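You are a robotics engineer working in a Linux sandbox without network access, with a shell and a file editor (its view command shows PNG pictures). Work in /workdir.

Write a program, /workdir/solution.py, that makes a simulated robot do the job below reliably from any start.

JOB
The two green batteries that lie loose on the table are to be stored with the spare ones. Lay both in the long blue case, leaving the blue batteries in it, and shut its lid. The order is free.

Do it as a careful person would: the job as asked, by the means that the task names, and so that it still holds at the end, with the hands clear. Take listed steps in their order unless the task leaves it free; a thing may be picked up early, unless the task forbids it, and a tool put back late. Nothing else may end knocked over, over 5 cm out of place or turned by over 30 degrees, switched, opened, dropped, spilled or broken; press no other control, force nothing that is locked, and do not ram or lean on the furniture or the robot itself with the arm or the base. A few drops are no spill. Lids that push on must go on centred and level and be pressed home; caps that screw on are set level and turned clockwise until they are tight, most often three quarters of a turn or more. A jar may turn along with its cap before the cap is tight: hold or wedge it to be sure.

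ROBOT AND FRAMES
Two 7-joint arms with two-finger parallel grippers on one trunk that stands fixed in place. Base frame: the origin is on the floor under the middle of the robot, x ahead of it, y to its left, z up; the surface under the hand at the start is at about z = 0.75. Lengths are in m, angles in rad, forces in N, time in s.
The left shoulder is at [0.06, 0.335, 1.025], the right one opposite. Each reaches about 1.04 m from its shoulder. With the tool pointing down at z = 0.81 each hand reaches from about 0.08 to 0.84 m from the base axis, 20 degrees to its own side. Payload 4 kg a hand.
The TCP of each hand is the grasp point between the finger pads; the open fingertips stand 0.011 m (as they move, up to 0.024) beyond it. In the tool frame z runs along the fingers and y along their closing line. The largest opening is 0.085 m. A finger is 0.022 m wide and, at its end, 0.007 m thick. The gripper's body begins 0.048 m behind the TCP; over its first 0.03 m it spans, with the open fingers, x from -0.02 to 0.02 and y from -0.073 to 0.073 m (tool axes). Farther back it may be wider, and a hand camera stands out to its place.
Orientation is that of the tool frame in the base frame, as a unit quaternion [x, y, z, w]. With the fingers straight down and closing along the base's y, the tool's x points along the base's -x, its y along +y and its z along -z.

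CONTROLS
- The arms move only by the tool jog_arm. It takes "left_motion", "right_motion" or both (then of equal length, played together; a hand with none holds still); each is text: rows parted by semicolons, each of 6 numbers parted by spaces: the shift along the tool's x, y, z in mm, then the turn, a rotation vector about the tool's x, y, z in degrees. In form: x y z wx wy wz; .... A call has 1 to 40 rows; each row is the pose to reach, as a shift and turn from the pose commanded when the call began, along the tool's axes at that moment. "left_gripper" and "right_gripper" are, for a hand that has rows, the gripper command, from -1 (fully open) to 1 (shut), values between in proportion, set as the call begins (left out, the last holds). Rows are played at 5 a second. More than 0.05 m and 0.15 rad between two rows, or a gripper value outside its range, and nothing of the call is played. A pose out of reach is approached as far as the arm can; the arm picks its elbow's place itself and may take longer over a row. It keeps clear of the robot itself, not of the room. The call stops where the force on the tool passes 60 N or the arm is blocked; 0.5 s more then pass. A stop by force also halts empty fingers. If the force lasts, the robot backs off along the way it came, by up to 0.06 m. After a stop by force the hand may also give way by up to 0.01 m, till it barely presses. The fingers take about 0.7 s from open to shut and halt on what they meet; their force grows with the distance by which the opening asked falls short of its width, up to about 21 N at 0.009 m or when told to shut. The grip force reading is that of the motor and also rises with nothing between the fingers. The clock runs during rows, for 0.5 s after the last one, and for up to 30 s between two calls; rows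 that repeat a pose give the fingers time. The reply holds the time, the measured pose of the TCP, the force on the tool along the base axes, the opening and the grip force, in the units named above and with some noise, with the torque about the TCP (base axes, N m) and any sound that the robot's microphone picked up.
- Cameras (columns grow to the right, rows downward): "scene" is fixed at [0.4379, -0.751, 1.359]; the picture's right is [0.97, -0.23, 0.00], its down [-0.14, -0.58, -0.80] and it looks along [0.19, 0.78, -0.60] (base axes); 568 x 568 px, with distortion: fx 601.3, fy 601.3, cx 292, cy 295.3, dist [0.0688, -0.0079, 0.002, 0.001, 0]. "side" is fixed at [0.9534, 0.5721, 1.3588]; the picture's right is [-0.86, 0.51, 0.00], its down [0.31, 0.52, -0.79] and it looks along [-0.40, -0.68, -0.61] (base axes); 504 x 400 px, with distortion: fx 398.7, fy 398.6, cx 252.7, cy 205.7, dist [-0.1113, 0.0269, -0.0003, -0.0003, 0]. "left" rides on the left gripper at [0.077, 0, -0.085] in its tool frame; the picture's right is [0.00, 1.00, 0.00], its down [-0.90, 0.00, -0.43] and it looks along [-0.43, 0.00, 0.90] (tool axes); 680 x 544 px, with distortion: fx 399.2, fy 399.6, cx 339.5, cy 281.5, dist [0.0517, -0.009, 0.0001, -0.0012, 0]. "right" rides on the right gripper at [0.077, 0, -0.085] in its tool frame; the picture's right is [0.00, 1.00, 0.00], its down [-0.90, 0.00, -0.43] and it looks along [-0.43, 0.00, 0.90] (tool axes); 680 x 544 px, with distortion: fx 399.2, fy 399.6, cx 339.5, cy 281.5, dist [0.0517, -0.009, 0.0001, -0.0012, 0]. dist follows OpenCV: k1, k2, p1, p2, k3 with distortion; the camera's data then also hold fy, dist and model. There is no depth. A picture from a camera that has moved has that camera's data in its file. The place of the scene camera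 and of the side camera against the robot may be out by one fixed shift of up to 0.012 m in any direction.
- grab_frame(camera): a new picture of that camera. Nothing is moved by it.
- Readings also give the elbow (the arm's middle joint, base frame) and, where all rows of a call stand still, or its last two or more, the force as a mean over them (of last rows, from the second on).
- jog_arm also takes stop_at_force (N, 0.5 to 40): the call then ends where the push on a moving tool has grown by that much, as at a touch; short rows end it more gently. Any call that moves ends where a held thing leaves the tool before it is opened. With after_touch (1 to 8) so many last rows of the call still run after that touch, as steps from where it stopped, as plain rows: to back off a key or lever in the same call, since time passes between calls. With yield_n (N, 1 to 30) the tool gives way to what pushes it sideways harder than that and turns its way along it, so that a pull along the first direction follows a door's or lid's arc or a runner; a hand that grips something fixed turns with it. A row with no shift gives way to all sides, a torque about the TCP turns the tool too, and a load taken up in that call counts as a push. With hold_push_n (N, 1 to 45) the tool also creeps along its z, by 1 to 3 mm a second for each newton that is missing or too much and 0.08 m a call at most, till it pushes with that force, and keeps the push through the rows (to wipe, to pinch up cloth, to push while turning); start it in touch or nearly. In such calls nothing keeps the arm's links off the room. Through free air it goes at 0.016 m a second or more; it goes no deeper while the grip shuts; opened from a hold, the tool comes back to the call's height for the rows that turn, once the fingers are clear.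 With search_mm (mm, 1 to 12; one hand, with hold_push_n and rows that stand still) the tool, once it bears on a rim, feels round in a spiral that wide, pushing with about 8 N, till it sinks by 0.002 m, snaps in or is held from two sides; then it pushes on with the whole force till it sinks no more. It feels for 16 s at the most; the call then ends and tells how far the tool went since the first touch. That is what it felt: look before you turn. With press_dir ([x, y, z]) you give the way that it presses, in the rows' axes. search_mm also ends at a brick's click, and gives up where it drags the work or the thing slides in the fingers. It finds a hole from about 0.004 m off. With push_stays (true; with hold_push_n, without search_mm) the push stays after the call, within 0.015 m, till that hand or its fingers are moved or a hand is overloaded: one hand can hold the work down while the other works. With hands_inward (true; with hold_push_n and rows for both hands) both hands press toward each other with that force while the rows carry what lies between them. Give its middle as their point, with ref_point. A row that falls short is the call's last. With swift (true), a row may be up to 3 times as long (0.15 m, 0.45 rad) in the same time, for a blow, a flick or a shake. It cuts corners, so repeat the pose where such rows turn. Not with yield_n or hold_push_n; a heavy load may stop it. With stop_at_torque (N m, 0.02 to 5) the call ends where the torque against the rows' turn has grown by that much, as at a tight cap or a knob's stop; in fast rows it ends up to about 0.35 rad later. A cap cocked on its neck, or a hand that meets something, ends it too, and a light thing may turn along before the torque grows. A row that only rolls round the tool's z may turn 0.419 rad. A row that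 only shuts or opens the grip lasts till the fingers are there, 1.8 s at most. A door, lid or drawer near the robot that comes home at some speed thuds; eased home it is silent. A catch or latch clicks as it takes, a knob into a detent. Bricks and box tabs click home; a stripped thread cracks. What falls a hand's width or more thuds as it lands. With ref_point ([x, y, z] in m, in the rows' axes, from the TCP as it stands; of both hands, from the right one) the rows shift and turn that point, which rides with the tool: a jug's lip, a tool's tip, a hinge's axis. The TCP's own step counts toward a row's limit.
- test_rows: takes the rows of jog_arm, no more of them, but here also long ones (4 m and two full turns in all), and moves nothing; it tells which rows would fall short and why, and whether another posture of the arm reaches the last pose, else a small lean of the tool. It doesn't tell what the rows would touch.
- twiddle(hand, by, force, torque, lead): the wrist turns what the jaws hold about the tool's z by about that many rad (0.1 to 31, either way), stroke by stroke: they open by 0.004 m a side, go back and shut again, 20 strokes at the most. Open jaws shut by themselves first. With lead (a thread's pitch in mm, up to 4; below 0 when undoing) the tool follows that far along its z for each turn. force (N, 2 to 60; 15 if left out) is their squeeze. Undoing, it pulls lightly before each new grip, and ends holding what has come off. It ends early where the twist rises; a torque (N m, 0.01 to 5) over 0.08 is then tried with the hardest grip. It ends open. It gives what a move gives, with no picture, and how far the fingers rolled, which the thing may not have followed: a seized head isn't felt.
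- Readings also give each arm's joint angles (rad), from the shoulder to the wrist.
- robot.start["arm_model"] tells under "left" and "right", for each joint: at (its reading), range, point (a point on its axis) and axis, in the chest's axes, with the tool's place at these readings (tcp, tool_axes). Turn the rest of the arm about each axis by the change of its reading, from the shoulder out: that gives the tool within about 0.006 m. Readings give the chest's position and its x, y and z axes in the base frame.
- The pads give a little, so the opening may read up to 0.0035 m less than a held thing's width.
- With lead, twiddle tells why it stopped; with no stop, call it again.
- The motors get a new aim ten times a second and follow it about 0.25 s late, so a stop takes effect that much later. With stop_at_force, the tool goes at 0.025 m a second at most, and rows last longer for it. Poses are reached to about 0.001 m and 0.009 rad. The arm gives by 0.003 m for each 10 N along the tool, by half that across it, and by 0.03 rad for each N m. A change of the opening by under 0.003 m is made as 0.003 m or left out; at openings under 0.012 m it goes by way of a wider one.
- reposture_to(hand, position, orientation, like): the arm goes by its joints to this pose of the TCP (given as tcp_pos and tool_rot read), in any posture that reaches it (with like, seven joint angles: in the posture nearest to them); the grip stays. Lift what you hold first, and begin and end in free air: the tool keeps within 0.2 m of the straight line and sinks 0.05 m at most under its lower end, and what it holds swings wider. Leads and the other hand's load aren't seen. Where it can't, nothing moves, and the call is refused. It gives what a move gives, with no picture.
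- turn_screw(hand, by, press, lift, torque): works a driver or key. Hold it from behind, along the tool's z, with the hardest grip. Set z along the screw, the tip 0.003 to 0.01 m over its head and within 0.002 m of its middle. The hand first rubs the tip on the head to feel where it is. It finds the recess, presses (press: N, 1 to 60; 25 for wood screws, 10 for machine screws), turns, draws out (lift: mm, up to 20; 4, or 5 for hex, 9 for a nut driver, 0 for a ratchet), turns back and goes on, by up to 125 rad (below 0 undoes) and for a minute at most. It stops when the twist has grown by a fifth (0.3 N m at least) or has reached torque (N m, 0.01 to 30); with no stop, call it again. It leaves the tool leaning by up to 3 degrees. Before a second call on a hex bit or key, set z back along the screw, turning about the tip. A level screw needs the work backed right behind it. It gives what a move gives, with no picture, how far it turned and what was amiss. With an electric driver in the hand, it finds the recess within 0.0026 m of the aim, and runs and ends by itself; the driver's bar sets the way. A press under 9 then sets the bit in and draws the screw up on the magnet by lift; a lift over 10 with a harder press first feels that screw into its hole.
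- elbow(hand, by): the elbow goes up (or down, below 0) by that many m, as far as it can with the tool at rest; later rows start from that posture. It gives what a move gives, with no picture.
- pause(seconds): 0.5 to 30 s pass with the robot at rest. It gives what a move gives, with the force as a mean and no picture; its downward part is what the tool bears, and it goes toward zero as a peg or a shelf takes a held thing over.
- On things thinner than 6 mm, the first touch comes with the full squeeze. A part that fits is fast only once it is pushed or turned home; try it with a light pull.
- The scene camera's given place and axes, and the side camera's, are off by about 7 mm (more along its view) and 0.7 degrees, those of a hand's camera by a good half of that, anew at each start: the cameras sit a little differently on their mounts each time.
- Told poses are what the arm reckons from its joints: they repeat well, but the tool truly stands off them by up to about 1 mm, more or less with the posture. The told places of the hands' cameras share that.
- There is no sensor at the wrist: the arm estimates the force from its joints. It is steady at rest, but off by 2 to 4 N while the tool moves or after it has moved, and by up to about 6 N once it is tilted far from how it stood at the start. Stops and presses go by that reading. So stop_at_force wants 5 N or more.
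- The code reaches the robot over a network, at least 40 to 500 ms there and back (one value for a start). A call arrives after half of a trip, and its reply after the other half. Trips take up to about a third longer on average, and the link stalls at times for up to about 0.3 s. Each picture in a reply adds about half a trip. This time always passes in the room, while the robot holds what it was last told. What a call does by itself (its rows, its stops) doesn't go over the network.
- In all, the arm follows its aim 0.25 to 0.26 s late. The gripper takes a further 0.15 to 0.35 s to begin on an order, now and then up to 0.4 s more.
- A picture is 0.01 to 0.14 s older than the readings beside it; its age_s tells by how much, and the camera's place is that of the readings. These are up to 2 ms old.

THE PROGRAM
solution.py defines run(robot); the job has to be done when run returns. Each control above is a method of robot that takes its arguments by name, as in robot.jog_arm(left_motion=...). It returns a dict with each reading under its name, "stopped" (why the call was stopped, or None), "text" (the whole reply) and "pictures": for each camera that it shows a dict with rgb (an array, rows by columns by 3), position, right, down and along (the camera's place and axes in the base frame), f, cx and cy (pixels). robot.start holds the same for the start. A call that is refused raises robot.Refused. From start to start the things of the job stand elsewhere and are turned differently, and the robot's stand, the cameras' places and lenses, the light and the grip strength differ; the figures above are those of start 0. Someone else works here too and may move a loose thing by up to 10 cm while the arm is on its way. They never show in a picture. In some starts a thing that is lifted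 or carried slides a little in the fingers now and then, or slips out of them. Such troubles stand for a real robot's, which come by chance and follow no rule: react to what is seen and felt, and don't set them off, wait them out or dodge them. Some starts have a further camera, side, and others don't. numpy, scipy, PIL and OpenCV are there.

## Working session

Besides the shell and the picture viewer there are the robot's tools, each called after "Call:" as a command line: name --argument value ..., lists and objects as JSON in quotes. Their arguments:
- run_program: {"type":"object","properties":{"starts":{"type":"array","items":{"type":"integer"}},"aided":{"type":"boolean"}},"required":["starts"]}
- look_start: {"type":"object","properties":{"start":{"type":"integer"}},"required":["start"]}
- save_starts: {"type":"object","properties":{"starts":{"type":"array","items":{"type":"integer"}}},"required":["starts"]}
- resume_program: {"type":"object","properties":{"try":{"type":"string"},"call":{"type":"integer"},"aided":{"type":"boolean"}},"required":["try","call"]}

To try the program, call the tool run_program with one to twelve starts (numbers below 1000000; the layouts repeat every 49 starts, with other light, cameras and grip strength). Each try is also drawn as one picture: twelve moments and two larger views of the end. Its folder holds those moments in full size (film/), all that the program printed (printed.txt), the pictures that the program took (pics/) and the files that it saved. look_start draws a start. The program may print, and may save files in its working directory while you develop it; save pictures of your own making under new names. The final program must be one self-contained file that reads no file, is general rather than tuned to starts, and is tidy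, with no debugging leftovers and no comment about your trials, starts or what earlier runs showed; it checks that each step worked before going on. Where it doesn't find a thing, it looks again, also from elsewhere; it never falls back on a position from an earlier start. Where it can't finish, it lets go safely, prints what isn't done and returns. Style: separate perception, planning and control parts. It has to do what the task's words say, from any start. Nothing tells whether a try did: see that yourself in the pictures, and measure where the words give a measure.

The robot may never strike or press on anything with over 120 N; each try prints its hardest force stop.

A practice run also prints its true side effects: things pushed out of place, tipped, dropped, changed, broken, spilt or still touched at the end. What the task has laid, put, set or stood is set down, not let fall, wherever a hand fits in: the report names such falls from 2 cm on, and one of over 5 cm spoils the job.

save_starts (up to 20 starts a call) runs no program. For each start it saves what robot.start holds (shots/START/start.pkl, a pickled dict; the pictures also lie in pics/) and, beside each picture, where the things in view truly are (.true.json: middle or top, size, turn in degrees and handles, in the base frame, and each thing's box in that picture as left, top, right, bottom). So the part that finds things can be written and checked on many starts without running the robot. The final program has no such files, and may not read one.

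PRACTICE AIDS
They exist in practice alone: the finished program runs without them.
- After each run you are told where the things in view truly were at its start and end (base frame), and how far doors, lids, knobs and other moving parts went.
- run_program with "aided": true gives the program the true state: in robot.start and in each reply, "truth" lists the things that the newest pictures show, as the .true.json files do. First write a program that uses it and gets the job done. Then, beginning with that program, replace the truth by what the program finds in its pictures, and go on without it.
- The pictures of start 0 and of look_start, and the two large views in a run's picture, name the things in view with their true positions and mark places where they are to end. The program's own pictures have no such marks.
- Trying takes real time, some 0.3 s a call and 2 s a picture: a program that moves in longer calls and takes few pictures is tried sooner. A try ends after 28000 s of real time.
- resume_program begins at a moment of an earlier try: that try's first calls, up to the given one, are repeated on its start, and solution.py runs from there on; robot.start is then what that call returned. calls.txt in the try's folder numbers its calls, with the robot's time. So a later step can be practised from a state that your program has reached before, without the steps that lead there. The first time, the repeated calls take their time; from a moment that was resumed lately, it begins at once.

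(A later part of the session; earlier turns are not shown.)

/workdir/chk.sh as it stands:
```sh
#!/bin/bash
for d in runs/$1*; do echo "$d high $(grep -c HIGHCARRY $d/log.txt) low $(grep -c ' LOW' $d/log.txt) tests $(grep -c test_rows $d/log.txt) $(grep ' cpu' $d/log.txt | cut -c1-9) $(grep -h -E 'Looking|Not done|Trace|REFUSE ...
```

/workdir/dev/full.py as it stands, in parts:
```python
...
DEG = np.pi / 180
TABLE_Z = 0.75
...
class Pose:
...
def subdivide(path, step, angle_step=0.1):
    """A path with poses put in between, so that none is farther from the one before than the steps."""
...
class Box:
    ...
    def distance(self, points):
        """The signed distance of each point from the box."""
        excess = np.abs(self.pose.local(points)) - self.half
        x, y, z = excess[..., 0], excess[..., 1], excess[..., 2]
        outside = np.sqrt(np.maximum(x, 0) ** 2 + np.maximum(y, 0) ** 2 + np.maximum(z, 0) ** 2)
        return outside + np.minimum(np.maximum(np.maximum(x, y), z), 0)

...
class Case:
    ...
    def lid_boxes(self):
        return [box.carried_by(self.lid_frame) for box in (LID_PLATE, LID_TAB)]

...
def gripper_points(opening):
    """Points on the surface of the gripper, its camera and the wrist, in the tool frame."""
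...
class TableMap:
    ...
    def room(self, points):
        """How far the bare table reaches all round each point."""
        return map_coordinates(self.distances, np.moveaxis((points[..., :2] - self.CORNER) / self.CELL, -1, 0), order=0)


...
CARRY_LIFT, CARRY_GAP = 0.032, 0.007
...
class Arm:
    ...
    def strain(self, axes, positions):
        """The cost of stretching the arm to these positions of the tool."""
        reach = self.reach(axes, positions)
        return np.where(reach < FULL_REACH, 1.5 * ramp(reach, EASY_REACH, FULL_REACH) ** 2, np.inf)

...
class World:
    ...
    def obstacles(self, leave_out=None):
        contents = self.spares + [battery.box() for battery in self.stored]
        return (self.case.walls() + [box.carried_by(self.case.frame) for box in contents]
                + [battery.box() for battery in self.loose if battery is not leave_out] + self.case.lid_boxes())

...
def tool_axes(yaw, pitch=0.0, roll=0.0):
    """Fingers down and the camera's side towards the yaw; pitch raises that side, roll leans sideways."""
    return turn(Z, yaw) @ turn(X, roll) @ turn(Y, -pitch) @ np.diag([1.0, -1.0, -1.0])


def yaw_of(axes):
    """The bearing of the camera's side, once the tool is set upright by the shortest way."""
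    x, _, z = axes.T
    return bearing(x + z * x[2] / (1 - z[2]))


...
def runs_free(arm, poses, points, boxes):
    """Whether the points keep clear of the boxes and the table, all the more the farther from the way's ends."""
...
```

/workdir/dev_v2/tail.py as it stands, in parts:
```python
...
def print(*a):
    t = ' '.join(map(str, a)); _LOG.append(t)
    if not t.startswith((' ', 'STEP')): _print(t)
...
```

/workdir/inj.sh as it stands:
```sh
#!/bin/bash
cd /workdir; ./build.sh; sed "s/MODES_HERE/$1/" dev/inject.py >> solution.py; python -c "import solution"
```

Call:
run_program --starts '[2000,2001,2002,2003,2004,2005,2006,2007,2008,2009]' --aided true

```text
start 2000: the program ran to its end; ended at 205 s after 112 calls; force stops 0; side effects: none; picture: runs/016_start2000/film.png
truly, at the start (base frame, m): remote battery middle [0.928, -0.196, 0.757], turned -51.0 degrees; blue case top [0.789, -0.038, 0.754], turned -46.0 degrees; remote battery middle [0.837, 0.409, 0.757], turned -25.0 degrees; blue case lid middle [0.815, -0.013, 0.809], turned to 79.9 degrees (shut 0.0, open 95.0)
truly, at the end (base frame, m): remote battery middle [0.795, -0.067, 0.761], turned -47.0 degrees; blue case top [0.789, -0.038, 0.754], turned -46.0 degrees; remote battery middle [0.812, -0.049, 0.761], turned -46.0 degrees; blue case lid middle [0.789, -0.039, 0.775], turned to -0.0 degrees (shut 0.0, open 95.0)
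truly, parts that move: blue case lid turns from 0 (shut) to 95 (open) degrees: 79.9 at the start, -0 to 79.9 on the way, -0 at the end; pink case lid turns from 0 (shut) to 95 (open) degrees: -0 at the start, -0 to -0 on the way, -0 at the end; tester cradle spring slides from 0 (shut) to 6 (open) mm: -0 at the start, -0 to -0 on the way, -0 at the end; test button slides from 0 (shut) to 3 (open) mm: -0 at the start, -0 to -0 on the way, -0 at the end; tester needle turns from -50 (shut) to 50 (open) degrees: -50 at the start, -50 to -50 on the way, -50 at the end; reverse button slides from 0 (shut) to 2 (open) mm: -0 at the start, -0 to -0 on the way, -0 at the end; clear case lid turns from 0 (shut) to 95 (open) degrees: -0 at the start, -0 to -0 on the way, -0 at the end
mode case_lay [1]
INJECT case belief [ 0.029 -0.034  0.   ] -0.28
Looking again, as the case seems to have been moved.
Done: both green batteries lie in the case and its lid is shut.

start 2001: the program ran to its end; ended at 191 s after 88 calls; force stops 0; side effects: none; picture: runs/016_start2001/film.png
truly, at the start (base frame, m): remote battery middle [0.737, -0.312, 0.757], turned -122.0 degrees; blue case top [0.641, 0.078, 0.754], turned -161.0 degrees; remote battery middle [0.797, 0.006, 0.757], turned -103.0 degrees; blue case lid middle [0.653, 0.044, 0.809], turned to 79.9 degrees (shut 0.0, open 95.0); blue case middle [0.641, 0.078, 0.76], turned -161.0 degrees; new battery middle [0.697, 0.118, 0.761], turned -159.0 degrees; new battery middle [0.7, 0.085, 0.761], turned 23.0 degrees; new battery middle [0.7, 0.103, 0.761], turned -162.0 degrees
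truly, at the end (base frame, m): remote battery middle [0.62, 0.066, 0.761], turned -161.0 degrees; blue case top [0.641, 0.078, 0.754], turned -161.0 degrees; remote battery middle [0.612, 0.087, 0.761], turned -161.0 degrees; blue case lid middle [0.641, 0.079, 0.775], turned to -0.0 degrees (shut 0.0, open 95.0)
truly, parts that move: blue case lid turns from 0 (shut) to 95 (open) degrees: 79.9 at the start, -0 to 79.9 on the way, -0 at the end; pink case lid turns from 0 (shut) to 95 (open) degrees: -0 at the start, -0 to -0 on the way, -0 at the end; tester cradle spring slides from 0 (shut) to 6 (open) mm: -0 at the start, -0 to -0 on the way, -0 at the end
mode case_lay [1]
INJECT case belief [0.034 0.02  0.   ] 0.39
Looking again, as the case seems to have been moved.
Done: both green batteries lie in the case and its lid is shut.

start 2002: the program ran to its end; ended at 265 s after 130 calls; force stops 0; side effects: none; picture: runs/016_start2002/film.png
truly, at the start (base frame, m): remote battery middle [0.705, -0.319, 0.757], turned 155.0 degrees; blue case top [0.792, 0.078, 0.754], turned 133.0 degrees; remote battery middle [0.623, -0.017, 0.757], turned -151.0 degrees; blue case lid middle [0.765, 0.053, 0.809], turned to 79.9 degrees (shut 0.0, open 95.0); blue case middle [0.792, 0.078, 0.76], turned 133.0 degrees; new battery middle [0.822, 0.026, 0.761], turned -43.0 degrees; new battery middle [0.838, 0.034, 0.761], turned 132.0 degrees; new battery middle [0.851, 0.043, 0.761], turned 135.0 degrees
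truly, at the end (base frame, m): remote battery middle [0.786, 0.088, 0.761], turned -125.0 degrees; blue case top [0.792, 0.078, 0.754], turned 133.0 degrees; remote battery middle [0.748, 0.121, 0.761], turned -138.0 degrees; blue case lid middle [0.793, 0.078, 0.775], turned to -0.0 degrees (shut 0.0, open 95.0)
truly, parts that move: blue case lid turns from 0 (shut) to 95 (open) degrees: 79.9 at the start, -0 to 79.9 on the way, -0 at the end; pink case lid turns from 0 (shut) to 95 (open) degrees: -0 at the start, -0 to -0 on the way, -0 at the end; reverse button slides from 0 (shut) to 2 (open) mm: -0 at the start, -0 to -0 on the way, -0 at the end; forward button slides from 0 (shut) to 2 (open) mm: -0 at the start, -0 to -0 on the way, -0 at the end; tester cradle spring slides from 0 (shut) to 6 (open) mm: -0 at the start, -0 to -0 on the way, -0 at the end; test button slides from 0 (shut) to 3 (open) mm: -0 at the start, -0 to -0 on the way, -0 at the end
mode case_inspect [1]
INJECT case belief [-0.045  0.003  0.   ] 0.21
Looking again, as the case seems to have been moved.
Done: both green batteries lie in the case and its lid is shut.

start 2003: the program ran to its end; ended at 148 s after 76 calls; force stops 0; side effects: none; picture: runs/016_start2003/film.png
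truly, at the start (base frame, m): remote battery middle [0.913, 0.009, 0.757], turned -129.0 degrees; blue case top [0.652, 0.253, 0.754], turned 174.0 degrees; remote battery middle [0.683, 0.139, 0.757], turned -55.0 degrees; blue case lid middle [0.648, 0.217, 0.809], turned to 79.9 degrees (shut 0.0, open 95.0); blue case middle [0.652, 0.253, 0.76], turned 174.0 degrees; new battery middle [0.72, 0.266, 0.761], turned 176.0 degrees; new battery middle [0.716, 0.25, 0.761], turned 173.0 degrees; new battery middle [0.708, 0.234, 0.761], turned -2.0 degrees; remote control middle [0.862, 0.54, 0.763], turned -86.0 degrees; reverse button middle [0.897, 0.533, 0.777], slid to -0.0 (shut 0.0, open 0.002); forward button middle [0.896, 0.55, 0.777], slid to -0.0 (shut 0.0, open 0.002); plastic pot plant middle [0.864, 0.634, 0.823], turned -90.0 degrees
truly, at the end (base frame, m): remote battery middle [0.625, 0.251, 0.761], turned 173.0 degrees; blue case top [0.652, 0.253, 0.754], turned 174.0 degrees; remote battery middle [0.622, 0.275, 0.761], turned 175.0 degrees; blue case lid middle [0.652, 0.254, 0.775], turned to -0.0 degrees (shut 0.0, open 95.0)
truly, parts that move: blue case lid turns from 0 (shut) to 95 (open) degrees: 79.9 at the start, -0 to 79.9 on the way, -0 at the end; reverse button slides from 0 (shut) to 2 (open) mm: -0 at the start, -0 to -0 on the way, -0 at the end; forward button slides from 0 (shut) to 2 (open) mm: -0 at the start, -0 to -0 on the way, -0 at the end; pink case lid turns from 0 (shut) to 95 (open) degrees: -0 at the start, -0 to -0 on the way, -0 at the end; clear case lid turns from 0 (shut) to 95 (open) degrees: -0 at the start, -0 to -0 on the way, -0 at the end
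mode case_shut [1]
INJECT case belief [0.046 0.036 0.   ] -0.01
Done: both green batteries lie in the case and its lid is shut.

start 2004: the program ran to its end; ended at 228 s after 93 calls; force stops 0; side effects: none; picture: runs/016_start2004/film.png
truly, at the start (base frame, m): remote battery middle [0.583, -0.233, 0.757], turned -145.0 degrees; blue case top [0.43, 0.161, 0.754], turned -142.0 degrees; remote battery middle [0.767, 0.225, 0.757], turned 110.0 degrees; blue case lid middle [0.452, 0.133, 0.809], turned to 79.9 degrees (shut 0.0, open 95.0); reverse button middle [0.647, 0.484, 0.777], slid to -0.0 (shut 0.0, open 0.002); remote control middle [0.612, 0.49, 0.763], turned -86.0 degrees; new battery middle [0.469, 0.218, 0.761], turned -140.0 degrees; forward button middle [0.646, 0.5, 0.777], slid to -0.0 (shut 0.0, open 0.002); new battery middle [0.478, 0.204, 0.761], turned -143.0 degrees; new battery middle [0.484, 0.187, 0.761], turned 42.0 degrees; plush bee middle [0.717, 0.367, 0.778]; plastic pot plant middle [0.614, 0.584, 0.823], turned -90.0 degrees; blue case middle [0.43, 0.161, 0.76], turned -142.0 degrees; plush lamb middle [0.798, 0.495, 0.778]; plush cloud middle [0.74, 0.614, 0.77]
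truly, at the end (base frame, m): remote battery middle [0.388, 0.145, 0.761], turned 35.0 degrees; blue case top [0.43, 0.161, 0.754], turned -142.0 degrees; remote battery middle [0.406, 0.125, 0.761], turned -142.0 degrees; blue case lid middle [0.43, 0.162, 0.775], turned to -0.0 degrees (shut 0.0, open 95.0); new battery middle [0.47, 0.218, 0.761], turned -140.0 degrees; plastic pot plant middle [0.614, 0.584, 0.823], turned -90.0 degrees; remote control middle [0.612, 0.49, 0.763], turned -86.0 degrees; new battery middle [0.478, 0.204, 0.761], turned -143.0 degrees; reverse button middle [0.647, 0.484, 0.777], slid to -0.0 (shut 0.0, open 0.002); new battery middle [0.484, 0.187, 0.761], turned 42.0 degrees; blue case middle [0.43, 0.161, 0.76], turned -142.0 degrees; notebook middle [0.63, -0.58, 0.756], turned -6.0 degrees
truly, parts that move: blue case lid turns from 0 (shut) to 95 (open) degrees: 79.9 at the start, -0 to 79.9 on the way, -0 at the end; reverse button slides from 0 (shut) to 2 (open) mm: -0 at the start, -0 to -0 on the way, -0 at the end; forward button slides from 0 (shut) to 2 (open) mm: -0 at the start, -0 to -0 on the way, -0 at the end; tester cradle spring slides from 0 (shut) to 6 (open) mm: -0 at the start, -0 to -0 on the way, -0 at the end; test button slides from 0 (shut) to 3 (open) mm: -0 at the start, -0 to -0 on the way, -0 at the end; pink case lid turns from 0 (shut) to 95 (open) degrees: -0 at the start, -0 to -0 on the way, -0 at the end; clear case lid turns from 0 (shut) to 95 (open) degrees: -0 at the start, -0 to -0 on the way, -0 at the end
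mode case_lay [0]
INJECT case belief [-0.09   0.037  0.   ] -0.28
Looking again, as the case seems to have been moved.
Done: both green batteries lie in the case and its lid is shut.

start 2005: the program ran to its end; ended at 208 s after 105 calls; force stops 0; side effects: none; picture: runs/016_start2005/film.png
truly, at the start (base frame, m): remote battery middle [0.678, -0.07, 0.757], turned 0.0 degrees; blue case top [0.874, -0.04, 0.754], turned 117.0 degrees; remote battery middle [0.744, 0.304, 0.757], turned 158.0 degrees; blue case lid middle [0.842, -0.056, 0.809], turned to 79.9 degrees (shut 0.0, open 95.0)
truly, at the end (base frame, m): remote battery middle [0.857, -0.008, 0.761], turned 29.0 degrees; blue case top [0.875, -0.04, 0.754], turned 117.0 degrees; remote battery middle [0.854, 0.007, 0.761], turned -151.0 degrees; blue case lid middle [0.875, -0.039, 0.775], turned to -0.0 degrees (shut 0.0, open 95.0)
truly, parts that move: blue case lid turns from 0 (shut) to 95 (open) degrees: 79.9 at the start, -0 to 90.3 on the way, -0 at the end; pink case lid turns from 0 (shut) to 95 (open) degrees: -0 at the start, -0 to -0 on the way, -0 at the end; test button slides from 0 (shut) to 3 (open) mm: -0 at the start, -0 to -0 on the way, -0 at the end
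mode case_inspect [1]
INJECT case belief [0.052 0.036 0.   ] 0.24
Looking again, as the case seems to have been moved.
Done: both green batteries lie in the case and its lid is shut.

start 2006: the program ran to its end; ended at 195 s after 106 calls; force stops 0; side effects: none; picture: runs/016_start2006/film.png
truly, at the start (base frame, m): remote battery middle [0.716, -0.232, 0.757], turned -45.0 degrees; blue case top [0.85, -0.03, 0.754], turned -18.0 degrees; remote battery middle [0.826, 0.201, 0.757], turned -88.0 degrees; blue case lid middle [0.861, 0.004, 0.809], turned to 79.9 degrees (shut 0.0, open 95.0); new battery middle [0.781, -0.029, 0.761], turned -16.0 degrees; new battery middle [0.788, -0.015, 0.761], turned -19.0 degrees; new battery middle [0.799, 0.0, 0.761], turned 166.0 degrees; blue case middle [0.85, -0.03, 0.76], turned -18.0 degrees
truly, at the end (base frame, m): remote battery middle [0.894, -0.044, 0.761], turned 44.0 degrees; blue case top [0.85, -0.03, 0.754], turned -18.0 degrees; remote battery middle [0.854, -0.031, 0.761], turned -123.0 degrees; blue case lid middle [0.85, -0.031, 0.775], turned to -0.0 degrees (shut 0.0, open 95.0)
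truly, parts that move: blue case lid turns from 0 (shut) to 95 (open) degrees: 79.9 at the start, -0 to 79.9 on the way, -0 at the end; pink case lid turns from 0 (shut) to 95 (open) degrees: -0 at the start, -0 to -0 on the way, -0 at the end; reverse button slides from 0 (shut) to 2 (open) mm: -0 at the start, -0 to -0 on the way, -0 at the end; forward button slides from 0 (shut) to 2 (open) mm: -0 at the start, -0 to -0 on the way, -0 at the end
mode battery [1]
INJECT battery belief [ 0.05  -0.068  0.   ]
Looking again, as the battery met something on its way down.
Looking again, as the battery has slipped out of the fingers.
Done: both green batteries lie in the case and its lid is shut.

start 2007: the program ran to its end; ended at 239 s after 102 calls; force stops 0; side effects: none; picture: runs/016_start2007/film.png
truly, at the start (base frame, m): remote battery middle [0.759, -0.149, 0.757], turned -89.0 degrees; blue case top [0.636, -0.075, 0.754], turned -35.0 degrees; remote battery middle [0.908, 0.187, 0.757], turned 79.0 degrees; blue case lid middle [0.657, -0.046, 0.809], turned to 79.9 degrees (shut 0.0, open 95.0); new battery middle [0.57, -0.054, 0.761], turned -33.0 degrees; new battery middle [0.581, -0.042, 0.761], turned -36.0 degrees; blue case middle [0.636, -0.075, 0.76], turned -35.0 degrees; new battery middle [0.596, -0.031, 0.761], turned 149.0 degrees; notebook middle [0.78, -0.48, 0.756], turned -6.0 degrees
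truly, at the end (base frame, m): remote battery middle [0.685, -0.106, 0.761], turned -125.0 degrees; blue case top [0.636, -0.076, 0.754], turned -35.0 degrees; remote battery middle [0.642, -0.08, 0.761], turned 55.0 degrees; blue case lid middle [0.636, -0.076, 0.775], turned to -0.0 degrees (shut 0.0, open 95.0)
truly, parts that move: blue case lid turns from 0 (shut) to 95 (open) degrees: 79.9 at the start, -0 to 79.9 on the way, -0 at the end; test button slides from 0 (shut) to 3 (open) mm: -0 at the start, -0 to -0 on the way, -0 at the end; pink case lid turns from 0 (shut) to 95 (open) degrees: -0 at the start, -0 to -0 on the way, -0 at the end; reverse button slides from 0 (shut) to 2 (open) mm: -0 at the start, -0 to -0 on the way, -0 at the end; forward button slides from 0 (shut) to 2 (open) mm: -0 at the start, -0 to -0 on the way, -0 at the end; clear case lid turns from 0 (shut) to 95 (open) degrees: -0 at the start, -0 to -0 on the way, -0 at the end
mode case_shut [0]
INJECT case belief [-0.07  -0.017  0.   ] 0.14
Done: both green batteries lie in the case and its lid is shut.

start 2008: the program ran to its end; ended at 216 s after 94 calls; force stops 0; side effects: none; picture: runs/016_start2008/film.png
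truly, at the start (base frame, m): remote battery middle [0.702, -0.285, 0.757], turned 70.0 degrees; blue case top [0.767, 0.027, 0.754], turned -49.0 degrees; remote battery middle [0.638, 0.154, 0.757], turned 161.0 degrees; blue case lid middle [0.794, 0.051, 0.809], turned to 79.9 degrees (shut 0.0, open 95.0); new battery middle [0.708, 0.063, 0.761], turned -47.0 degrees; new battery middle [0.722, 0.072, 0.761], turned -50.0 degrees; new battery middle [0.738, 0.079, 0.761], turned 135.0 degrees
truly, at the end (base frame, m): remote battery middle [0.791, 0.022, 0.761], turned 131.0 degrees; blue case top [0.767, 0.027, 0.754], turned -49.0 degrees; remote battery middle [0.774, 0.001, 0.761], turned 131.0 degrees; blue case lid middle [0.766, 0.026, 0.775], turned to -0.0 degrees (shut 0.0, open 95.0)
truly, parts that move: blue case lid turns from 0 (shut) to 95 (open) degrees: 79.9 at the start, -0 to 79.9 on the way, -0 at the end; pink case lid turns from 0 (shut) to 95 (open) degrees: -0 at the start, -0 to -0 on the way, -0 at the end
mode case_inspect [1]
INJECT case belief [0.015 0.077 0.   ] -0.36
Looking again, as the case seems to have been moved.
Done: both green batteries lie in the case and its lid is shut.

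start 2009: the program ran to its end; ended at 190 s after 91 calls; force stops 0; side effects: none; picture: runs/016_start2009/film.png
truly, at the start (base frame, m): remote battery middle [0.774, -0.313, 0.757], turned 136.0 degrees; blue case top [0.58, -0.136, 0.754], turned 173.0 degrees; remote battery middle [0.765, 0.234, 0.757], turned 109.0 degrees; blue case lid middle [0.575, -0.172, 0.809], turned to 79.9 degrees (shut 0.0, open 95.0); blue case middle [0.58, -0.136, 0.76], turned 173.0 degrees; new battery middle [0.648, -0.124, 0.761], turned 175.0 degrees; new battery middle [0.644, -0.14, 0.761], turned 172.0 degrees
truly, at the end (base frame, m): remote battery middle [0.542, -0.146, 0.761], turned -7.0 degrees; blue case top [0.58, -0.136, 0.754], turned 173.0 degrees; remote battery middle [0.546, -0.116, 0.761], turned -7.0 degrees; blue case lid middle [0.58, -0.135, 0.775], turned to -0.0 degrees (shut 0.0, open 95.0)
truly, parts that move: blue case lid turns from 0 (shut) to 95 (open) degrees: 79.9 at the start, -0 to 79.9 on the way, -0 at the end; pink case lid turns from 0 (shut) to 95 (open) degrees: -0 at the start, -0 to -0 on the way, -0 at the end
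mode case_inspect [0]
INJECT case belief [-0.029  0.023  0.   ] 0.39
Looking again, as the case seems to have been moved.
Done: both green batteries lie in the case and its lid is shut.
```

```bash
cd /workdir && ./chk.sh 016; n=$(grep -n "met something" runs/016_start2006/log.txt | cut -d: -f1); sed -n "$((n-32)),$((n+32))p" runs/016_start2006/log.txt | cut -c1-250
```

```text
runs/016_start2000 high 1 low 2 tests 2  cpu 10.4 Looking again, as the case seems to have been moved.|
runs/016_start2001 high 2 low 1 tests 1  cpu 13.4 Looking again, as the case seems to have been moved.|
runs/016_start2002 high 0 low 5 tests 5  cpu 26.9 Looking again, as the case seems to have been moved.|
runs/016_start2003 high 0 low 2 tests 2  cpu 9.83 
runs/016_start2004 high 1 low 2 tests 2  cpu 26.2 Looking again, as the case seems to have been moved.|
runs/016_start2005 high 0 low 2 tests 2  cpu 20.2 Looking again, as the case seems to have been moved.|
runs/016_start2006 high 0 low 3 tests 3  cpu 14.2 Looking again, as the battery met something on its way down.|Looking again, as the battery has slipped out of the fingers.|
runs/016_start2007 high 0 low 3 tests 3  cpu 18.5 
runs/016_start2008 high 0 low 2 tests 2  cpu 8.91 Looking again, as the case seems to have been moved.|
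runs/016_start2009 high 0 low 2 tests 2  cpu 11.7 Looking again, as the case seems to have been moved.|
STEP stored 1 loose ['[ 0.7158 -0.2312  0.757 ] y-45'] inspected True carrier None
  #65 shot 16 scene remote[0.716, -0.232, 0.757]y-45.0 remote[0.854, -0.031, 0.761]y-123.0 blue c[0.861, 0.004, 0.809]y79.9 blue c[0.85, -0.03, 0.76]y-18.0
 watch 0.071 usual 0.050
 plan_transfer: pitch 47 ends False over 0.0 limit 4.7 right cost 1.4 goal [ 0.7087 -0.2241  0.7759] tilt 47 reach 0.558 (2.3s)
 home_in right cost 1.4 goal [ 0.7087 -0.2241  0.7759] tilt 47 reach 0.558 
  #66 t122.6 jog_ r [0.7878, -0.0662, 0.9498] F[-0.8, -2.3, 0.9] w0.0852 q[0.3, 0.8, -0.1, 1.2, -0.3, 0.5, 0.4]  
  #67 t130.4 repo r [0.6587, -0.1739, 0.9498] F[-1.0, -0.4, -0.7] w0.0852 q[0.6, 0.7, -0.0, 1.4, 1.0, 1.1, -1.9]  
  #68 t132.0 jog_ r [0.6587, -0.1743, 0.9] F[-0.4, -0.6, 1.1] w0.0345 q[0.6, 0.8, -0.0, 1.5, 1.0, 1.0, -2.1]  
  #69 shot 17 right remote[0.716, -0.232, 0.757]y-45.0 remote[0.854, -0.031, 0.761]y-123.0 blue c[0.861, 0.004, 0.809]y79.9 blue c[0.85, -0.03, 0.76]y-18.0
 find_batteries: ['[ 0.7172 -0.233   0.757 ] y-45 m1.00'] (0.0s)
  #70 t133.2 jog_ r [0.6608, -0.1758, 0.9004] F[0.1, 0.9, -0.4] w0.0345 q[0.6, 0.8, -0.0, 1.5, 1.0, 1.0, -2.1]  
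  #71 t135.1 jog_ r [0.7102, -0.2259, 0.8035] F[-0.9, -0.1, -0.1] w0.0345 q[0.5, 1.0, 0.1, 1.4, 1.1, 0.8, -2.2]  
  #72 shot 18 right remote[0.716, -0.232, 0.757]y-45.0 remote[0.854, -0.031, 0.761]y-123.0 blue c[0.861, 0.004, 0.809]y79.9 blue c[0.85, -0.03, 0.76]y-18.0
 find_batteries: ['[ 0.7169 -0.2326  0.757 ] y-45 m1.00'] (0.0s)
  #73 t138.3 jog_ r [0.7099, -0.2259, 0.7759] F[-0.4, -1.4, 0.8] w0.0345 q[0.5, 1.0, 0.1, 1.4, 1.2, 0.8, -2.2]  
  #74 t139.7 jog_ r [0.7098, -0.226, 0.7759] F[0.2, -1.0, 0.0] w0.0141 q[0.5, 1.0, 0.1, 1.4, 1.2, 0.8, -2.2]  
STEP stored 1 loose [] inspected True carrier right
  #75 t140.9 jog_ r [0.7099, -0.2258, 0.8043] F[0.5, -0.1, -2.3] w0.0141 q[0.5, 1.0, 0.1, 1.5, 1.2, 0.8, -2.2]  
  #76 shot 19 right remote[0.716, -0.231, 0.786]y-45.0 remote[0.854, -0.031, 0.761]y-123.0 blue c[0.861, 0.004, 0.809]y79.9 blue c[0.85, -0.03, 0.76]y-18.0
 find_held: [-7.   0.  20.3] [0.8  0.   0.61] world [ 0.7171 -0.2328  0.7854] y-45 (0.0s)
  #77 shot 20 scene remote[0.716, -0.231, 0.785]y-45.0 remote[0.854, -0.031, 0.761]y-123.0 blue c[0.861, 0.004, 0.809]y79.9 blue c[0.85, -0.03, 0.76]y-18.0
 watch 0.079 usual 0.050
  #78 test_rows every row is in reach
 home_in right cost 2.4 goal [ 0.8884 -0.0513  0.7847] tilt 47 reach 0.673 LOW
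  #79 t144.7 jog_ r [0.7197, -0.2004, 0.8228] F[-0.4, -1.5, 1.0] w0.0141 q[0.0, 1.1, -0.5, 0.8, 0.5, 1.3, -1.2]  
  #80 t146.9 jog_ r [0.74, -0.1797, 0.8232] F[-0.1, 0.0, -0.2] w0.0141 q[0.1, 1.2, -0.6, 0.6, 0.6, 1.4, -0.4]  
  #81 t149.2 jog_ r [0.7605, -0.16, 0.8225] F[-0.1, -0.9, 0.9] w0.0141 q[0.2, 1.3, -0.6, 0.2, 0.6, 1.6, 0.4]  
  #82 t151.8 jog_ r [0.8883, -0.0519, 0.8126] F[-1.6, -2.1, 1.7] w0.0132 q[-0.1, 1.4, -0.9, 0.8, 0.6, 0.4, 0.4]  
  #83 shot 21 right remote[0.896, -0.046, 0.761]y44.0 remote[0.854, -0.031, 0.761]y-123.0 blue c[0.861, 0.004, 0.809]y79.9 blue c[0.85, -0.03, 0.76]y-18.0
 find_held: [-7.   0.  20.3] [ 1.    0.   -0.06] world [ 0.8958 -0.0451  0.7937] y42 (0.0s)
 note_case 0.8504 -0.0294 y342.6 lid 79.4 m0.99
  #84 t152.7 jog_ r [0.8882, -0.0517, 0.8125] F[-1.5, -2.1, 2.1] w0.0 q[-0.1, 1.4, -0.9, 0.8, 0.6, 0.4, 0.4] stopped in row 1 (right hand): the held thing left the tool; the commanded pose is now the measured one {'stopped in row 1 (right hand)': 'th
Looking again, as the battery met something on its way down.
STEP stored 1 loose [] inspected False carrier right
  #85 t153.5 jog_ r [0.8889, -0.0503, 0.8126] F[-1.4, -1.5, 2.5] w0.0 q[-0.1, 1.4, -0.9, 0.8, 0.6, 0.5, 0.4]  
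Looking again, as the battery has slipped out of the fingers.
STEP stored 1 loose [] inspected False carrier None
  #86 t155.8 jog_ r [0.8413, -0.0941, 0.8997] F[-0.6, -1.5, 0.9] w0.0 q[-0.2, 1.1, -0.9, 1.1, 0.6, 0.4, 0.3]  
  #87 t156.8 jog_ r [0.8418, -0.0937, 0.951] F[-0.7, -1.5, -0.2] w0.0 q[-0.2, 1.1, -0.9, 1.0, 0.5, 0.5, 0.3]  
  #88 t160.2 repo r [0.7871, -0.0654, 0.9501] F[-0.5, -2.0, -0.1] w0.0 q[0.3, 0.8, -0.0, 1.2, -0.3, 0.5, 0.5]  
  #89 t161.3 jog_ r [0.7872, -0.0662, 0.9001] F[-1.2, -2.1, 2.0] w0.0675 q[0.2, 0.8, -0.1, 1.3, -0.3, 0.3, 0.5]  
  #90 shot 22 right remote[0.894, -0.044, 0.761]y44.0 remote[0.854, -0.031, 0.761]y-123.0 blue c[0.861, 0.004, 0.809]y79.9 blue c[0.85, -0.03, 0.76]y-18.0
 note_case 0.8504 -0.0294 y342.3 lid 79.2 m0.99
 find_batteries: ['[ 0.8943 -0.0429  0.761 ] y45 m1.00', '[ 0.8532 -0.0317  0.761 ] y-123 m1.00'] (0.1s)
STEP stored 2 loose [] inspected True carrier None
 plan_push: left cost 0.9 goal [0.8452 0.0347 0.8626] tilt 34 reach 0.673 (0.1s)
 home_in left cost 0.9 goal [0.8452 0.0347 0.8626] tilt 34 reach 0.673 
  #91 t162.9 jog_ r [0.7862, -0.0653, 0.9492] F[-0.2, -2.1, 0.5] w0.0852 q[0.3, 0.8, -0.0, 1.2, -0.3, 0.5, 0.5]  
  #92 t166.2 repo r [0.3188, -0.4601, 1.0547] F[0.5, -1.0, 1.2] w0.0852 q[-0.4, -0.0, 0.1, 1.9, 0.0, 1.3, 0.5]  
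  #93 t167.1 jog_ r [0.3193, -0.46, 1.0544] F[0.5, -1.0, 0.9] w0.0852 q[-0.4, -0.0, 0.1, 1.9, 0.0, 1.3, 0.5]  
  #94 t170.9 repo l [0.84, 0.0357, 0.9499] F[-1.4, 1.2, -0.8] w0.0852 q[0.4, 1.0, 0.0, 0.7, 0.0, 0.8, -0.1]  
  #95 t172.5 jog_ l [0.8401, 0.0361, 0.8998] F[-1.8, 0.8, -1.6] w0.0 q[0.4, 1.0, 0.0, 0.8, 0.0, 0.7, -0.1]  
  #96 shot 23 left remote[0.894, -0.044, 0.761]y44.0 remote[0.854, -0.031, 0.761]y-123.0 blue c[0.861, 0.004, 0.809]y79.9 blue c[0.85, -0.03, 0.76]y-18.0
 note_case 0.8504 -0.0294 y342.3 lid 79.2 m0.99
  #97 t173.6 jog_ l [0.8401, 0.0361, 0.8994] F[-1.8, 0.8, -1.7] w0.0 q[0.4, 1.0, 0.0, 0.8, 0.0, 0.7, -0.1]  
  #98 t174.6 jog_ l [0.8454, 0.0346, 0.8905] F[-1.7, 1.6, -0.7] w0.0 q[0.4, 1.0, 0.0, 0.8, 0.0, 0.7, -0.1]  
  #99 shot 24 left remote[0.894, -0.044, 0.761]y44.0 remote[0.854, -0.031, 0.761]y-123.0 blue c[0.861, 0.004, 0.809]y79.9 blue c[0.85, -0.03, 0.76]y-18.0
 note_case 0.8499 -0.0292 y342.3 lid 79.2 m0.99
  #100 t177.8 jog_ l [0.8445, 0.0348, 0.8619] F[-0.6, 0.2, -1.3] w0.0 q[0.4, 1.1, 0.0, 0.8, 0.0, 0.6, -0.1]  
  #101 t184.5 jog_ l [0.8277, -0.046, 0.8092] F[-2.1, 0.3, -1.4] w0.0 q[0.5, 1.2, 0.1, 0.7, 0.0, 0.6, -0.2]  
  #102 t186.8 jog_ l [0.8284, -0.047, 0.802] F[-2.7, 0.9, 2.0] w0.0 q[0.5, 1.2, 0.1, 0.7, 0.0, 0.6, -0.2]  {'heard': 'click'}
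  #103 t188.2 jog_ l [0.8281, -0.0468, 0.8996] F[-0.5, 1.2, -0.9] w0.0 q[0.5, 1.1, 0.1, 0.6, 0.0, 0.8, -0.2]  
  #104 t189.2 jog_ l [0.828, -0.0467, 0.9501] F[-1.4, 1.3, -1.3] w0.0 q[0.5, 1.1, 0.1, 0.5, 0.0, 0.9, -0.2]  
  #105 t193.4 repo l [0.3195, 0.4601, 1.0541] F[1.0, 0.6, -0.7] w0.0 q[-0.4, -0.0, 0.1, 1.9, 0.0, 1.3, 0.5]  
  #106 t195.1 jog_ l [0.3196, 0.4602, 1.0543] F[1.0, 0.5, -0.4] w0.0852 q[-0.4, -0.0, 0.1, 1.9, 0.0, 1.3, 0.5]  
```

```bash
cd /workdir && cat >> dev/tail.py <<'EOF'


_plw = plan_low_ways
def plan_low_ways(move, start, load, world):
    yield from _plw(move, start, load, world)
    arm, end, boxes = move.arm, move.path[1], world.obstacles()
    points = np.vstack([gripper_points(move.opening), load])
    print(' no way: start', start.position.round(3), 'end', end.position.round(3), 'yaw', yaw_of(start.axes) / DEG, yaw_of(end.axes) / DEG)
    for x in np.arange(0.36, 0.86, 0.04)[::-1]:
        row = ''
        for y in np.arange(-0.52, 0.53, 0.04)[::-1]:
            s = np.array([x, y, TABLE_Z + CARRY_LIFT + points[:, 2].max()])
            if world.case.lid_boxes()[0].distance(s) < 0.02: row += '#'; continue
            if not np.isfinite(arm.strain(tool_axes(0), s)): row += ' '; continue
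            if not world.table.room(s[None])[0] > 0.03: row += '_'; continue
            a = runs_free(arm, subdivide([start, Pose(s, tool_axes(yaw_of(start.axes)))], 0.03, 0.3), points[::6], boxes)
            b = runs_free(arm, subdivide([Pose(s, tool_axes(yaw_of(end.axes))), end], 0.03, 0.3), points[::6], boxes)
            row += '.LAB'[int(a) + 2 * int(b)]
        print(f' {x:.2f}', row)
EOF
./inj.sh "['slip']"
```

```text
1693 solution.py
```

Call:
run_program --starts '[2050,2010,2011,2012,2013,2014,2015,2016,2017,2018]' --aided true

```text
start 2050: the program ran to its end; ended at 172 s after 79 calls; force stops 0; side effects: none; picture: runs/017_start2050/film.png
truly, at the start (base frame, m): remote battery middle [0.737, -0.312, 0.757], turned -122.0 degrees; blue case top [0.641, 0.078, 0.754], turned -161.0 degrees; remote battery middle [0.797, 0.006, 0.757], turned -103.0 degrees; blue case lid middle [0.653, 0.044, 0.809], turned to 79.9 degrees (shut 0.0, open 95.0); blue case middle [0.641, 0.078, 0.76], turned -161.0 degrees; new battery middle [0.697, 0.118, 0.761], turned -159.0 degrees; new battery middle [0.7, 0.103, 0.761], turned -162.0 degrees; new battery middle [0.7, 0.085, 0.761], turned 23.0 degrees
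truly, at the end (base frame, m): remote battery middle [0.6, 0.056, 0.761], turned -161.0 degrees; blue case top [0.641, 0.078, 0.754], turned -161.0 degrees; remote battery middle [0.605, 0.081, 0.761], turned -161.0 degrees; blue case lid middle [0.641, 0.079, 0.775], turned to -0.0 degrees (shut 0.0, open 95.0)
truly, parts that move: blue case lid turns from 0 (shut) to 95 (open) degrees: 79.9 at the start, -0 to 79.9 on the way, -0 at the end; pink case lid turns from 0 (shut) to 95 (open) degrees: -0 at the start, -0 to -0 on the way, -0 at the end; tester cradle spring slides from 0 (shut) to 6 (open) mm: -0 at the start, -0 to -0 on the way, -0 at the end
mode slip [1]
Done: both green batteries lie in the case and its lid is shut.

start 2010: the program ran to its end; ended at 286 s after 130 calls; force stops 0; side effects: none; picture: runs/017_start2010/film.png
truly, at the start (base frame, m): remote battery middle [0.667, -0.171, 0.757], turned -49.0 degrees; blue case top [0.54, -0.051, 0.754], turned 5.0 degrees; remote battery middle [0.798, 0.251, 0.757], turned 179.0 degrees; blue case lid middle [0.537, -0.015, 0.809], turned to 79.9 degrees (shut 0.0, open 95.0); new battery middle [0.476, -0.077, 0.761], turned 7.0 degrees; new battery middle [0.477, -0.061, 0.761], turned 4.0 degrees; new battery middle [0.481, -0.043, 0.761], turned -171.0 degrees; blue case middle [0.54, -0.051, 0.76], turned 5.0 degrees; notebook middle [0.78, -0.43, 0.756], turned -6.0 degrees
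truly, at the end (base frame, m): remote battery middle [0.581, -0.06, 0.761], turned -174.0 degrees; blue case top [0.54, -0.051, 0.754], turned 5.0 degrees; remote battery middle [0.577, -0.032, 0.761], turned -175.0 degrees; blue case lid middle [0.54, -0.052, 0.775], turned to -0.0 degrees (shut 0.0, open 95.0)
truly, parts that move: blue case lid turns from 0 (shut) to 95 (open) degrees: 79.9 at the start, -0 to 79.9 on the way, -0 at the end; test button slides from 0 (shut) to 3 (open) mm: -0 at the start, -0 to -0 on the way, -0 at the end; pink case lid turns from 0 (shut) to 95 (open) degrees: -0 at the start, -0 to -0 on the way, -0 at the end; clear case lid turns from 0 (shut) to 95 (open) degrees: -0 at the start, -0 to -0 on the way, -0 at the end
mode slip [0]
INJECT slip at leg 0 of 4
Looking again, as the battery has slipped out of the fingers.
Done: both green batteries lie in the case and its lid is shut.

start 2011: the program ran to its end; ended at 272 s after 146 calls; force stops 0; side effects: none; picture: runs/017_start2011/film.png
truly, at the start (base frame, m): remote battery middle [0.821, -0.282, 0.757], turned -132.0 degrees; blue case top [0.744, -0.047, 0.754], turned 50.0 degrees; remote battery middle [0.965, 0.219, 0.757], turned -142.0 degrees; blue case lid middle [0.716, -0.024, 0.809], turned to 79.9 degrees (shut 0.0, open 95.0); new battery middle [0.717, -0.111, 0.761], turned 52.0 degrees; new battery middle [0.706, -0.099, 0.761], turned 49.0 degrees; new battery middle [0.697, -0.083, 0.761], turned -126.0 degrees; blue case middle [0.744, -0.047, 0.76], turned 50.0 degrees; notebook middle [0.88, -0.48, 0.756], turned -6.0 degrees
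truly, at the end (base frame, m): remote battery middle [0.756, -0.037, 0.761], turned -42.0 degrees; blue case top [0.744, -0.047, 0.754], turned 50.0 degrees; remote battery middle [0.785, 0.003, 0.761], turned -39.0 degrees; blue case lid middle [0.745, -0.048, 0.775], turned to -0.0 degrees (shut 0.0, open 95.0)
truly, parts that move: blue case lid turns from 0 (shut) to 95 (open) degrees: 79.9 at the start, -0 to 91 on the way, -0 at the end; pink case lid turns from 0 (shut) to 95 (open) degrees: -0 at the start, -0 to -0 on the way, -0 at the end; clear case lid turns from 0 (shut) to 95 (open) degrees: -0 at the start, -0 to -0 on the way, -0 at the end
mode slip [0]
INJECT slip at leg 1 of 4
Looking again, as the battery has slipped out of the fingers.
Done: both green batteries lie in the case and its lid is shut.

start 2012: the program ran to its end; ended at 195 s after 103 calls; force stops 0; side effects: none; picture: runs/017_start2012/film.png
truly, at the start (base frame, m): remote battery middle [0.93, 0.025, 0.757], turned 74.0 degrees; blue case top [0.627, -0.094, 0.754], turned 88.0 degrees; remote battery middle [0.617, 0.083, 0.757], turned -6.0 degrees; blue case lid middle [0.591, -0.093, 0.809], turned to 79.9 degrees (shut 0.0, open 95.0); new battery middle [0.612, -0.152, 0.761], turned -88.0 degrees; new battery middle [0.629, -0.158, 0.761], turned 87.0 degrees; new battery middle [0.645, -0.161, 0.761], turned 90.0 degrees; blue case middle [0.627, -0.094, 0.76], turned 88.0 degrees
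truly, at the end (base frame, m): remote battery middle [0.622, -0.063, 0.761], turned 88.0 degrees; blue case top [0.628, -0.094, 0.754], turned 88.0 degrees; remote battery middle [0.647, -0.06, 0.761], turned -92.0 degrees; blue case lid middle [0.629, -0.094, 0.775], turned to -0.0 degrees (shut 0.0, open 95.0)
truly, parts that move: blue case lid turns from 0 (shut) to 95 (open) degrees: 79.9 at the start, -0 to 79.9 on the way, -0 at the end; pink case lid turns from 0 (shut) to 95 (open) degrees: -0 at the start, -0 to -0 on the way, -0 at the end
mode slip [1]
INJECT slip at leg 2 of 4
Looking again, as the battery has slipped out of the fingers.
Done: both green batteries lie in the case and its lid is shut.

start 2013: the program ran to its end; ended at 277 s after 129 calls; force stops 0; side effects: none; picture: runs/017_start2013/film.png
truly, at the start (base frame, m): remote battery middle [0.729, -0.176, 0.757], turned -114.0 degrees; blue case top [0.927, 0.004, 0.754], turned 109.0 degrees; remote battery middle [0.758, 0.188, 0.757], turned 49.0 degrees; blue case lid middle [0.893, -0.008, 0.809], turned to 79.9 degrees (shut 0.0, open 95.0)
truly, at the end (base frame, m): remote battery middle [0.92, 0.051, 0.761], turned -129.0 degrees; blue case top [0.928, 0.004, 0.754], turned 109.0 degrees; remote battery middle [0.933, -0.013, 0.761], turned 20.0 degrees; blue case lid middle [0.928, 0.004, 0.775], turned to -0.0 degrees (shut 0.0, open 95.0)
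truly, parts that move: blue case lid turns from 0 (shut) to 95 (open) degrees: 79.9 at the start, -0 to 91.3 on the way, -0 at the end; pink case lid turns from 0 (shut) to 95 (open) degrees: -0 at the start, -0 to -0 on the way, -0 at the end; reverse button slides from 0 (shut) to 2 (open) mm: -0 at the start, -0 to -0 on the way, -0 at the end; forward button slides from 0 (shut) to 2 (open) mm: -0 at the start, -0 to -0 on the way, -0 at the end
mode slip [0]
INJECT slip at leg 3 of 4
Looking again, as the battery has slipped out of the fingers.
Done: both green batteries lie in the case and its lid is shut.

start 2014: the program ran to its end; ended at 266 s after 134 calls; force stops 0; side effects: none; picture: runs/017_start2014/film.png
truly, at the start (base frame, m): remote battery middle [0.692, -0.19, 0.757], turned 68.0 degrees; blue case top [0.698, 0.029, 0.754], turned -119.0 degrees; remote battery middle [0.799, 0.409, 0.757], turned 7.0 degrees; blue case lid middle [0.73, 0.011, 0.809], turned to 79.9 degrees (shut 0.0, open 95.0); new battery middle [0.712, 0.096, 0.761], turned -117.0 degrees; new battery middle [0.725, 0.087, 0.761], turned -120.0 degrees; new battery middle [0.737, 0.073, 0.761], turned 65.0 degrees; blue case middle [0.698, 0.029, 0.76], turned -119.0 degrees
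truly, at the end (base frame, m): remote battery middle [0.671, -0.001, 0.761], turned 61.0 degrees; blue case top [0.698, 0.029, 0.754], turned -119.0 degrees; remote battery middle [0.695, -0.016, 0.761], turned -117.0 degrees; blue case lid middle [0.697, 0.029, 0.775], turned to -0.0 degrees (shut 0.0, open 95.0)
truly, parts that move: blue case lid turns from 0 (shut) to 95 (open) degrees: 79.9 at the start, -0 to 79.9 on the way, -0 at the end; pink case lid turns from 0 (shut) to 95 (open) degrees: -0 at the start, -0 to -0 on the way, -0 at the end
mode slip [0]
INJECT slip at leg 2 of 4
Looking again, as the battery has slipped out of the fingers.
Done: both green batteries lie in the case and its lid is shut.

start 2015: the program ran to its end; ended at 211 s after 111 calls; force stops 0; side effects: none; picture: runs/017_start2015/film.png
truly, at the start (base frame, m): remote battery middle [0.834, -0.149, 0.757], turned -26.0 degrees; blue case top [0.685, 0.009, 0.754], turned 164.0 degrees; remote battery middle [0.768, 0.254, 0.757], turned -65.0 degrees; blue case lid middle [0.675, -0.026, 0.809], turned to 79.9 degrees (shut 0.0, open 95.0); blue case middle [0.685, 0.009, 0.76], turned 164.0 degrees
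truly, at the end (base frame, m): remote battery middle [0.649, 0.04, 0.761], turned 165.0 degrees; blue case top [0.685, 0.009, 0.754], turned 164.0 degrees; remote battery middle [0.657, 0.005, 0.761], turned 164.0 degrees; blue case lid middle [0.685, 0.01, 0.775], turned to -0.0 degrees (shut 0.0, open 95.0)
truly, parts that move: blue case lid turns from 0 (shut) to 95 (open) degrees: 79.9 at the start, -0 to 79.9 on the way, -0 at the end; pink case lid turns from 0 (shut) to 95 (open) degrees: -0 at the start, -0 to -0 on the way, -0 at the end; reverse button slides from 0 (shut) to 2 (open) mm: -0 at the start, -0 to -0 on the way, -0 at the end; forward button slides from 0 (shut) to 2 (open) mm: -0 at the start, -0 to -0 on the way, -0 at the end
mode slip [1]
INJECT slip at leg 1 of 4
Looking again, as the battery has slipped out of the fingers.
Done: both green batteries lie in the case and its lid is shut.

start 2016: the program ran to its end; ended at 253 s after 128 calls; force stops 0; side effects: none; picture: runs/017_start2016/film.png
truly, at the start (base frame, m): remote battery middle [0.963, -0.149, 0.757], turned 164.0 degrees; blue case top [0.806, 0.152, 0.754], turned -116.0 degrees; remote battery middle [0.695, 0.228, 0.757], turned 61.0 degrees; blue case lid middle [0.838, 0.136, 0.809], turned to 79.9 degrees (shut 0.0, open 95.0); new battery middle [0.817, 0.22, 0.761], turned -114.0 degrees; yellow duster middle [0.723, -0.792, 0.751], its own corners [[0.613, -0.699, 0.751], [0.628, -0.896, 0.752], [0.826, -0.882, 0.752], [0.811, -0.685, 0.752]], 100% lying open; blue case middle [0.806, 0.152, 0.76], turned -116.0 degrees; new battery middle [0.83, 0.211, 0.761], turned -117.0 degrees
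truly, at the end (base frame, m): remote battery middle [0.803, 0.109, 0.761], turned -115.0 degrees; blue case top [0.806, 0.152, 0.754], turned -116.0 degrees; remote battery middle [0.778, 0.122, 0.761], turned -115.0 degrees; blue case lid middle [0.805, 0.152, 0.775], turned to -0.0 degrees (shut 0.0, open 95.0)
truly, parts that move: blue case lid turns from 0 (shut) to 95 (open) degrees: 79.9 at the start, -0 to 79.9 on the way, -0 at the end; pink case lid turns from 0 (shut) to 95 (open) degrees: -0 at the start, -0 to -0 on the way, -0 at the end; tester cradle spring slides from 0 (shut) to 6 (open) mm: -0 at the start, -0 to -0 on the way, -0 at the end; test button slides from 0 (shut) to 3 (open) mm: -0 at the start, -0 to -0 on the way, -0 at the end; tester needle turns from -50 (shut) to 50 (open) degrees: -50 at the start, -50 to -50 on the way, -50 at the end
mode slip [0]
INJECT slip at leg 3 of 4
Looking again, as the battery has slipped out of the fingers.
Done: both green batteries lie in the case and its lid is shut.

start 2017: the program ran to its end; ended at 223 s after 101 calls; force stops 0; side effects: none; picture: runs/017_start2017/film.png
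truly, at the start (base frame, m): remote battery middle [0.867, -0.182, 0.757], turned 125.0 degrees; blue case top [0.585, 0.159, 0.754], turned -154.0 degrees; remote battery middle [0.657, 0.263, 0.757], turned 3.0 degrees; blue case lid middle [0.601, 0.127, 0.809], turned to 79.9 degrees (shut 0.0, open 95.0); blue case middle [0.585, 0.159, 0.76], turned -154.0 degrees; new battery middle [0.635, 0.206, 0.761], turned -152.0 degrees; new battery middle [0.64, 0.191, 0.761], turned -155.0 degrees; new battery middle [0.643, 0.173, 0.761], turned 30.0 degrees
truly, at the end (base frame, m): remote battery middle [0.568, 0.139, 0.761], turned -139.0 degrees; blue case top [0.585, 0.159, 0.754], turned -154.0 degrees; remote battery middle [0.55, 0.159, 0.761], turned -154.0 degrees; blue case lid middle [0.585, 0.16, 0.775], turned to -0.0 degrees (shut 0.0, open 95.0)
truly, parts that move: blue case lid turns from 0 (shut) to 95 (open) degrees: 79.9 at the start, -0 to 79.9 on the way, -0 at the end; reverse button slides from 0 (shut) to 2 (open) mm: -0 at the start, -0 to -0 on the way, -0 at the end; forward button slides from 0 (shut) to 2 (open) mm: -0 at the start, -0 to -0 on the way, -0 at the end; pink case lid turns from 0 (shut) to 95 (open) degrees: -0 at the start, -0 to -0 on the way, -0 at the end; test button slides from 0 (shut) to 3 (open) mm: -0 at the start, -0 to -0 on the way, -0 at the end; tester cradle spring slides from 0 (shut) to 6 (open) mm: -0 at the start, -0 to -0 on the way, -0 at the end
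mode slip [0]
INJECT slip at leg 1 of 4
Looking again, as the battery has slipped out of the fingers.
Done: both green batteries lie in the case and its lid is shut.

start 2018: the program ran to its end; ended at 253 s after 118 calls; force stops 0; side effects: none; picture: runs/017_start2018/film.png
truly, at the start (base frame, m): remote battery middle [0.813, -0.077, 0.757], turned -179.0 degrees; blue case top [0.563, 0.19, 0.754], turned 80.0 degrees; remote battery middle [0.776, 0.209, 0.757], turned -164.0 degrees; blue case lid middle [0.528, 0.196, 0.809], turned to 79.9 degrees (shut 0.0, open 95.0); blue case middle [0.563, 0.19, 0.76], turned 80.0 degrees; new battery middle [0.54, 0.135, 0.761], turned -96.0 degrees; new battery middle [0.556, 0.126, 0.761], turned 79.0 degrees; new battery middle [0.571, 0.121, 0.761], turned 82.0 degrees; yellow duster middle [0.673, -0.692, 0.751], its own corners [[0.563, -0.599, 0.751], [0.578, -0.796, 0.752], [0.776, -0.782, 0.752], [0.761, -0.585, 0.752]], 100% lying open
truly, at the end (base frame, m): remote battery middle [0.555, 0.227, 0.761], turned -100.0 degrees; blue case top [0.564, 0.19, 0.754], turned 80.0 degrees; remote battery middle [0.582, 0.22, 0.761], turned 80.0 degrees; blue case lid middle [0.564, 0.19, 0.775], turned to -0.0 degrees (shut 0.0, open 95.0)
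truly, parts that move: blue case lid turns from 0 (shut) to 95 (open) degrees: 79.9 at the start, -0 to 92.3 on the way, -0 at the end; pink case lid turns from 0 (shut) to 95 (open) degrees: -0 at the start, -0 to -0 on the way, -0 at the end; tester cradle spring slides from 0 (shut) to 6 (open) mm: -0 at the start, -0 to -0 on the way, -0 at the end; test button slides from 0 (shut) to 3 (open) mm: -0 at the start, -0 to -0 on the way, -0 at the end
mode slip [0]
INJECT slip at leg 4 of 4
Looking again, as the battery has slipped out of the fingers.
Done: both green batteries lie in the case and its lid is shut.
```

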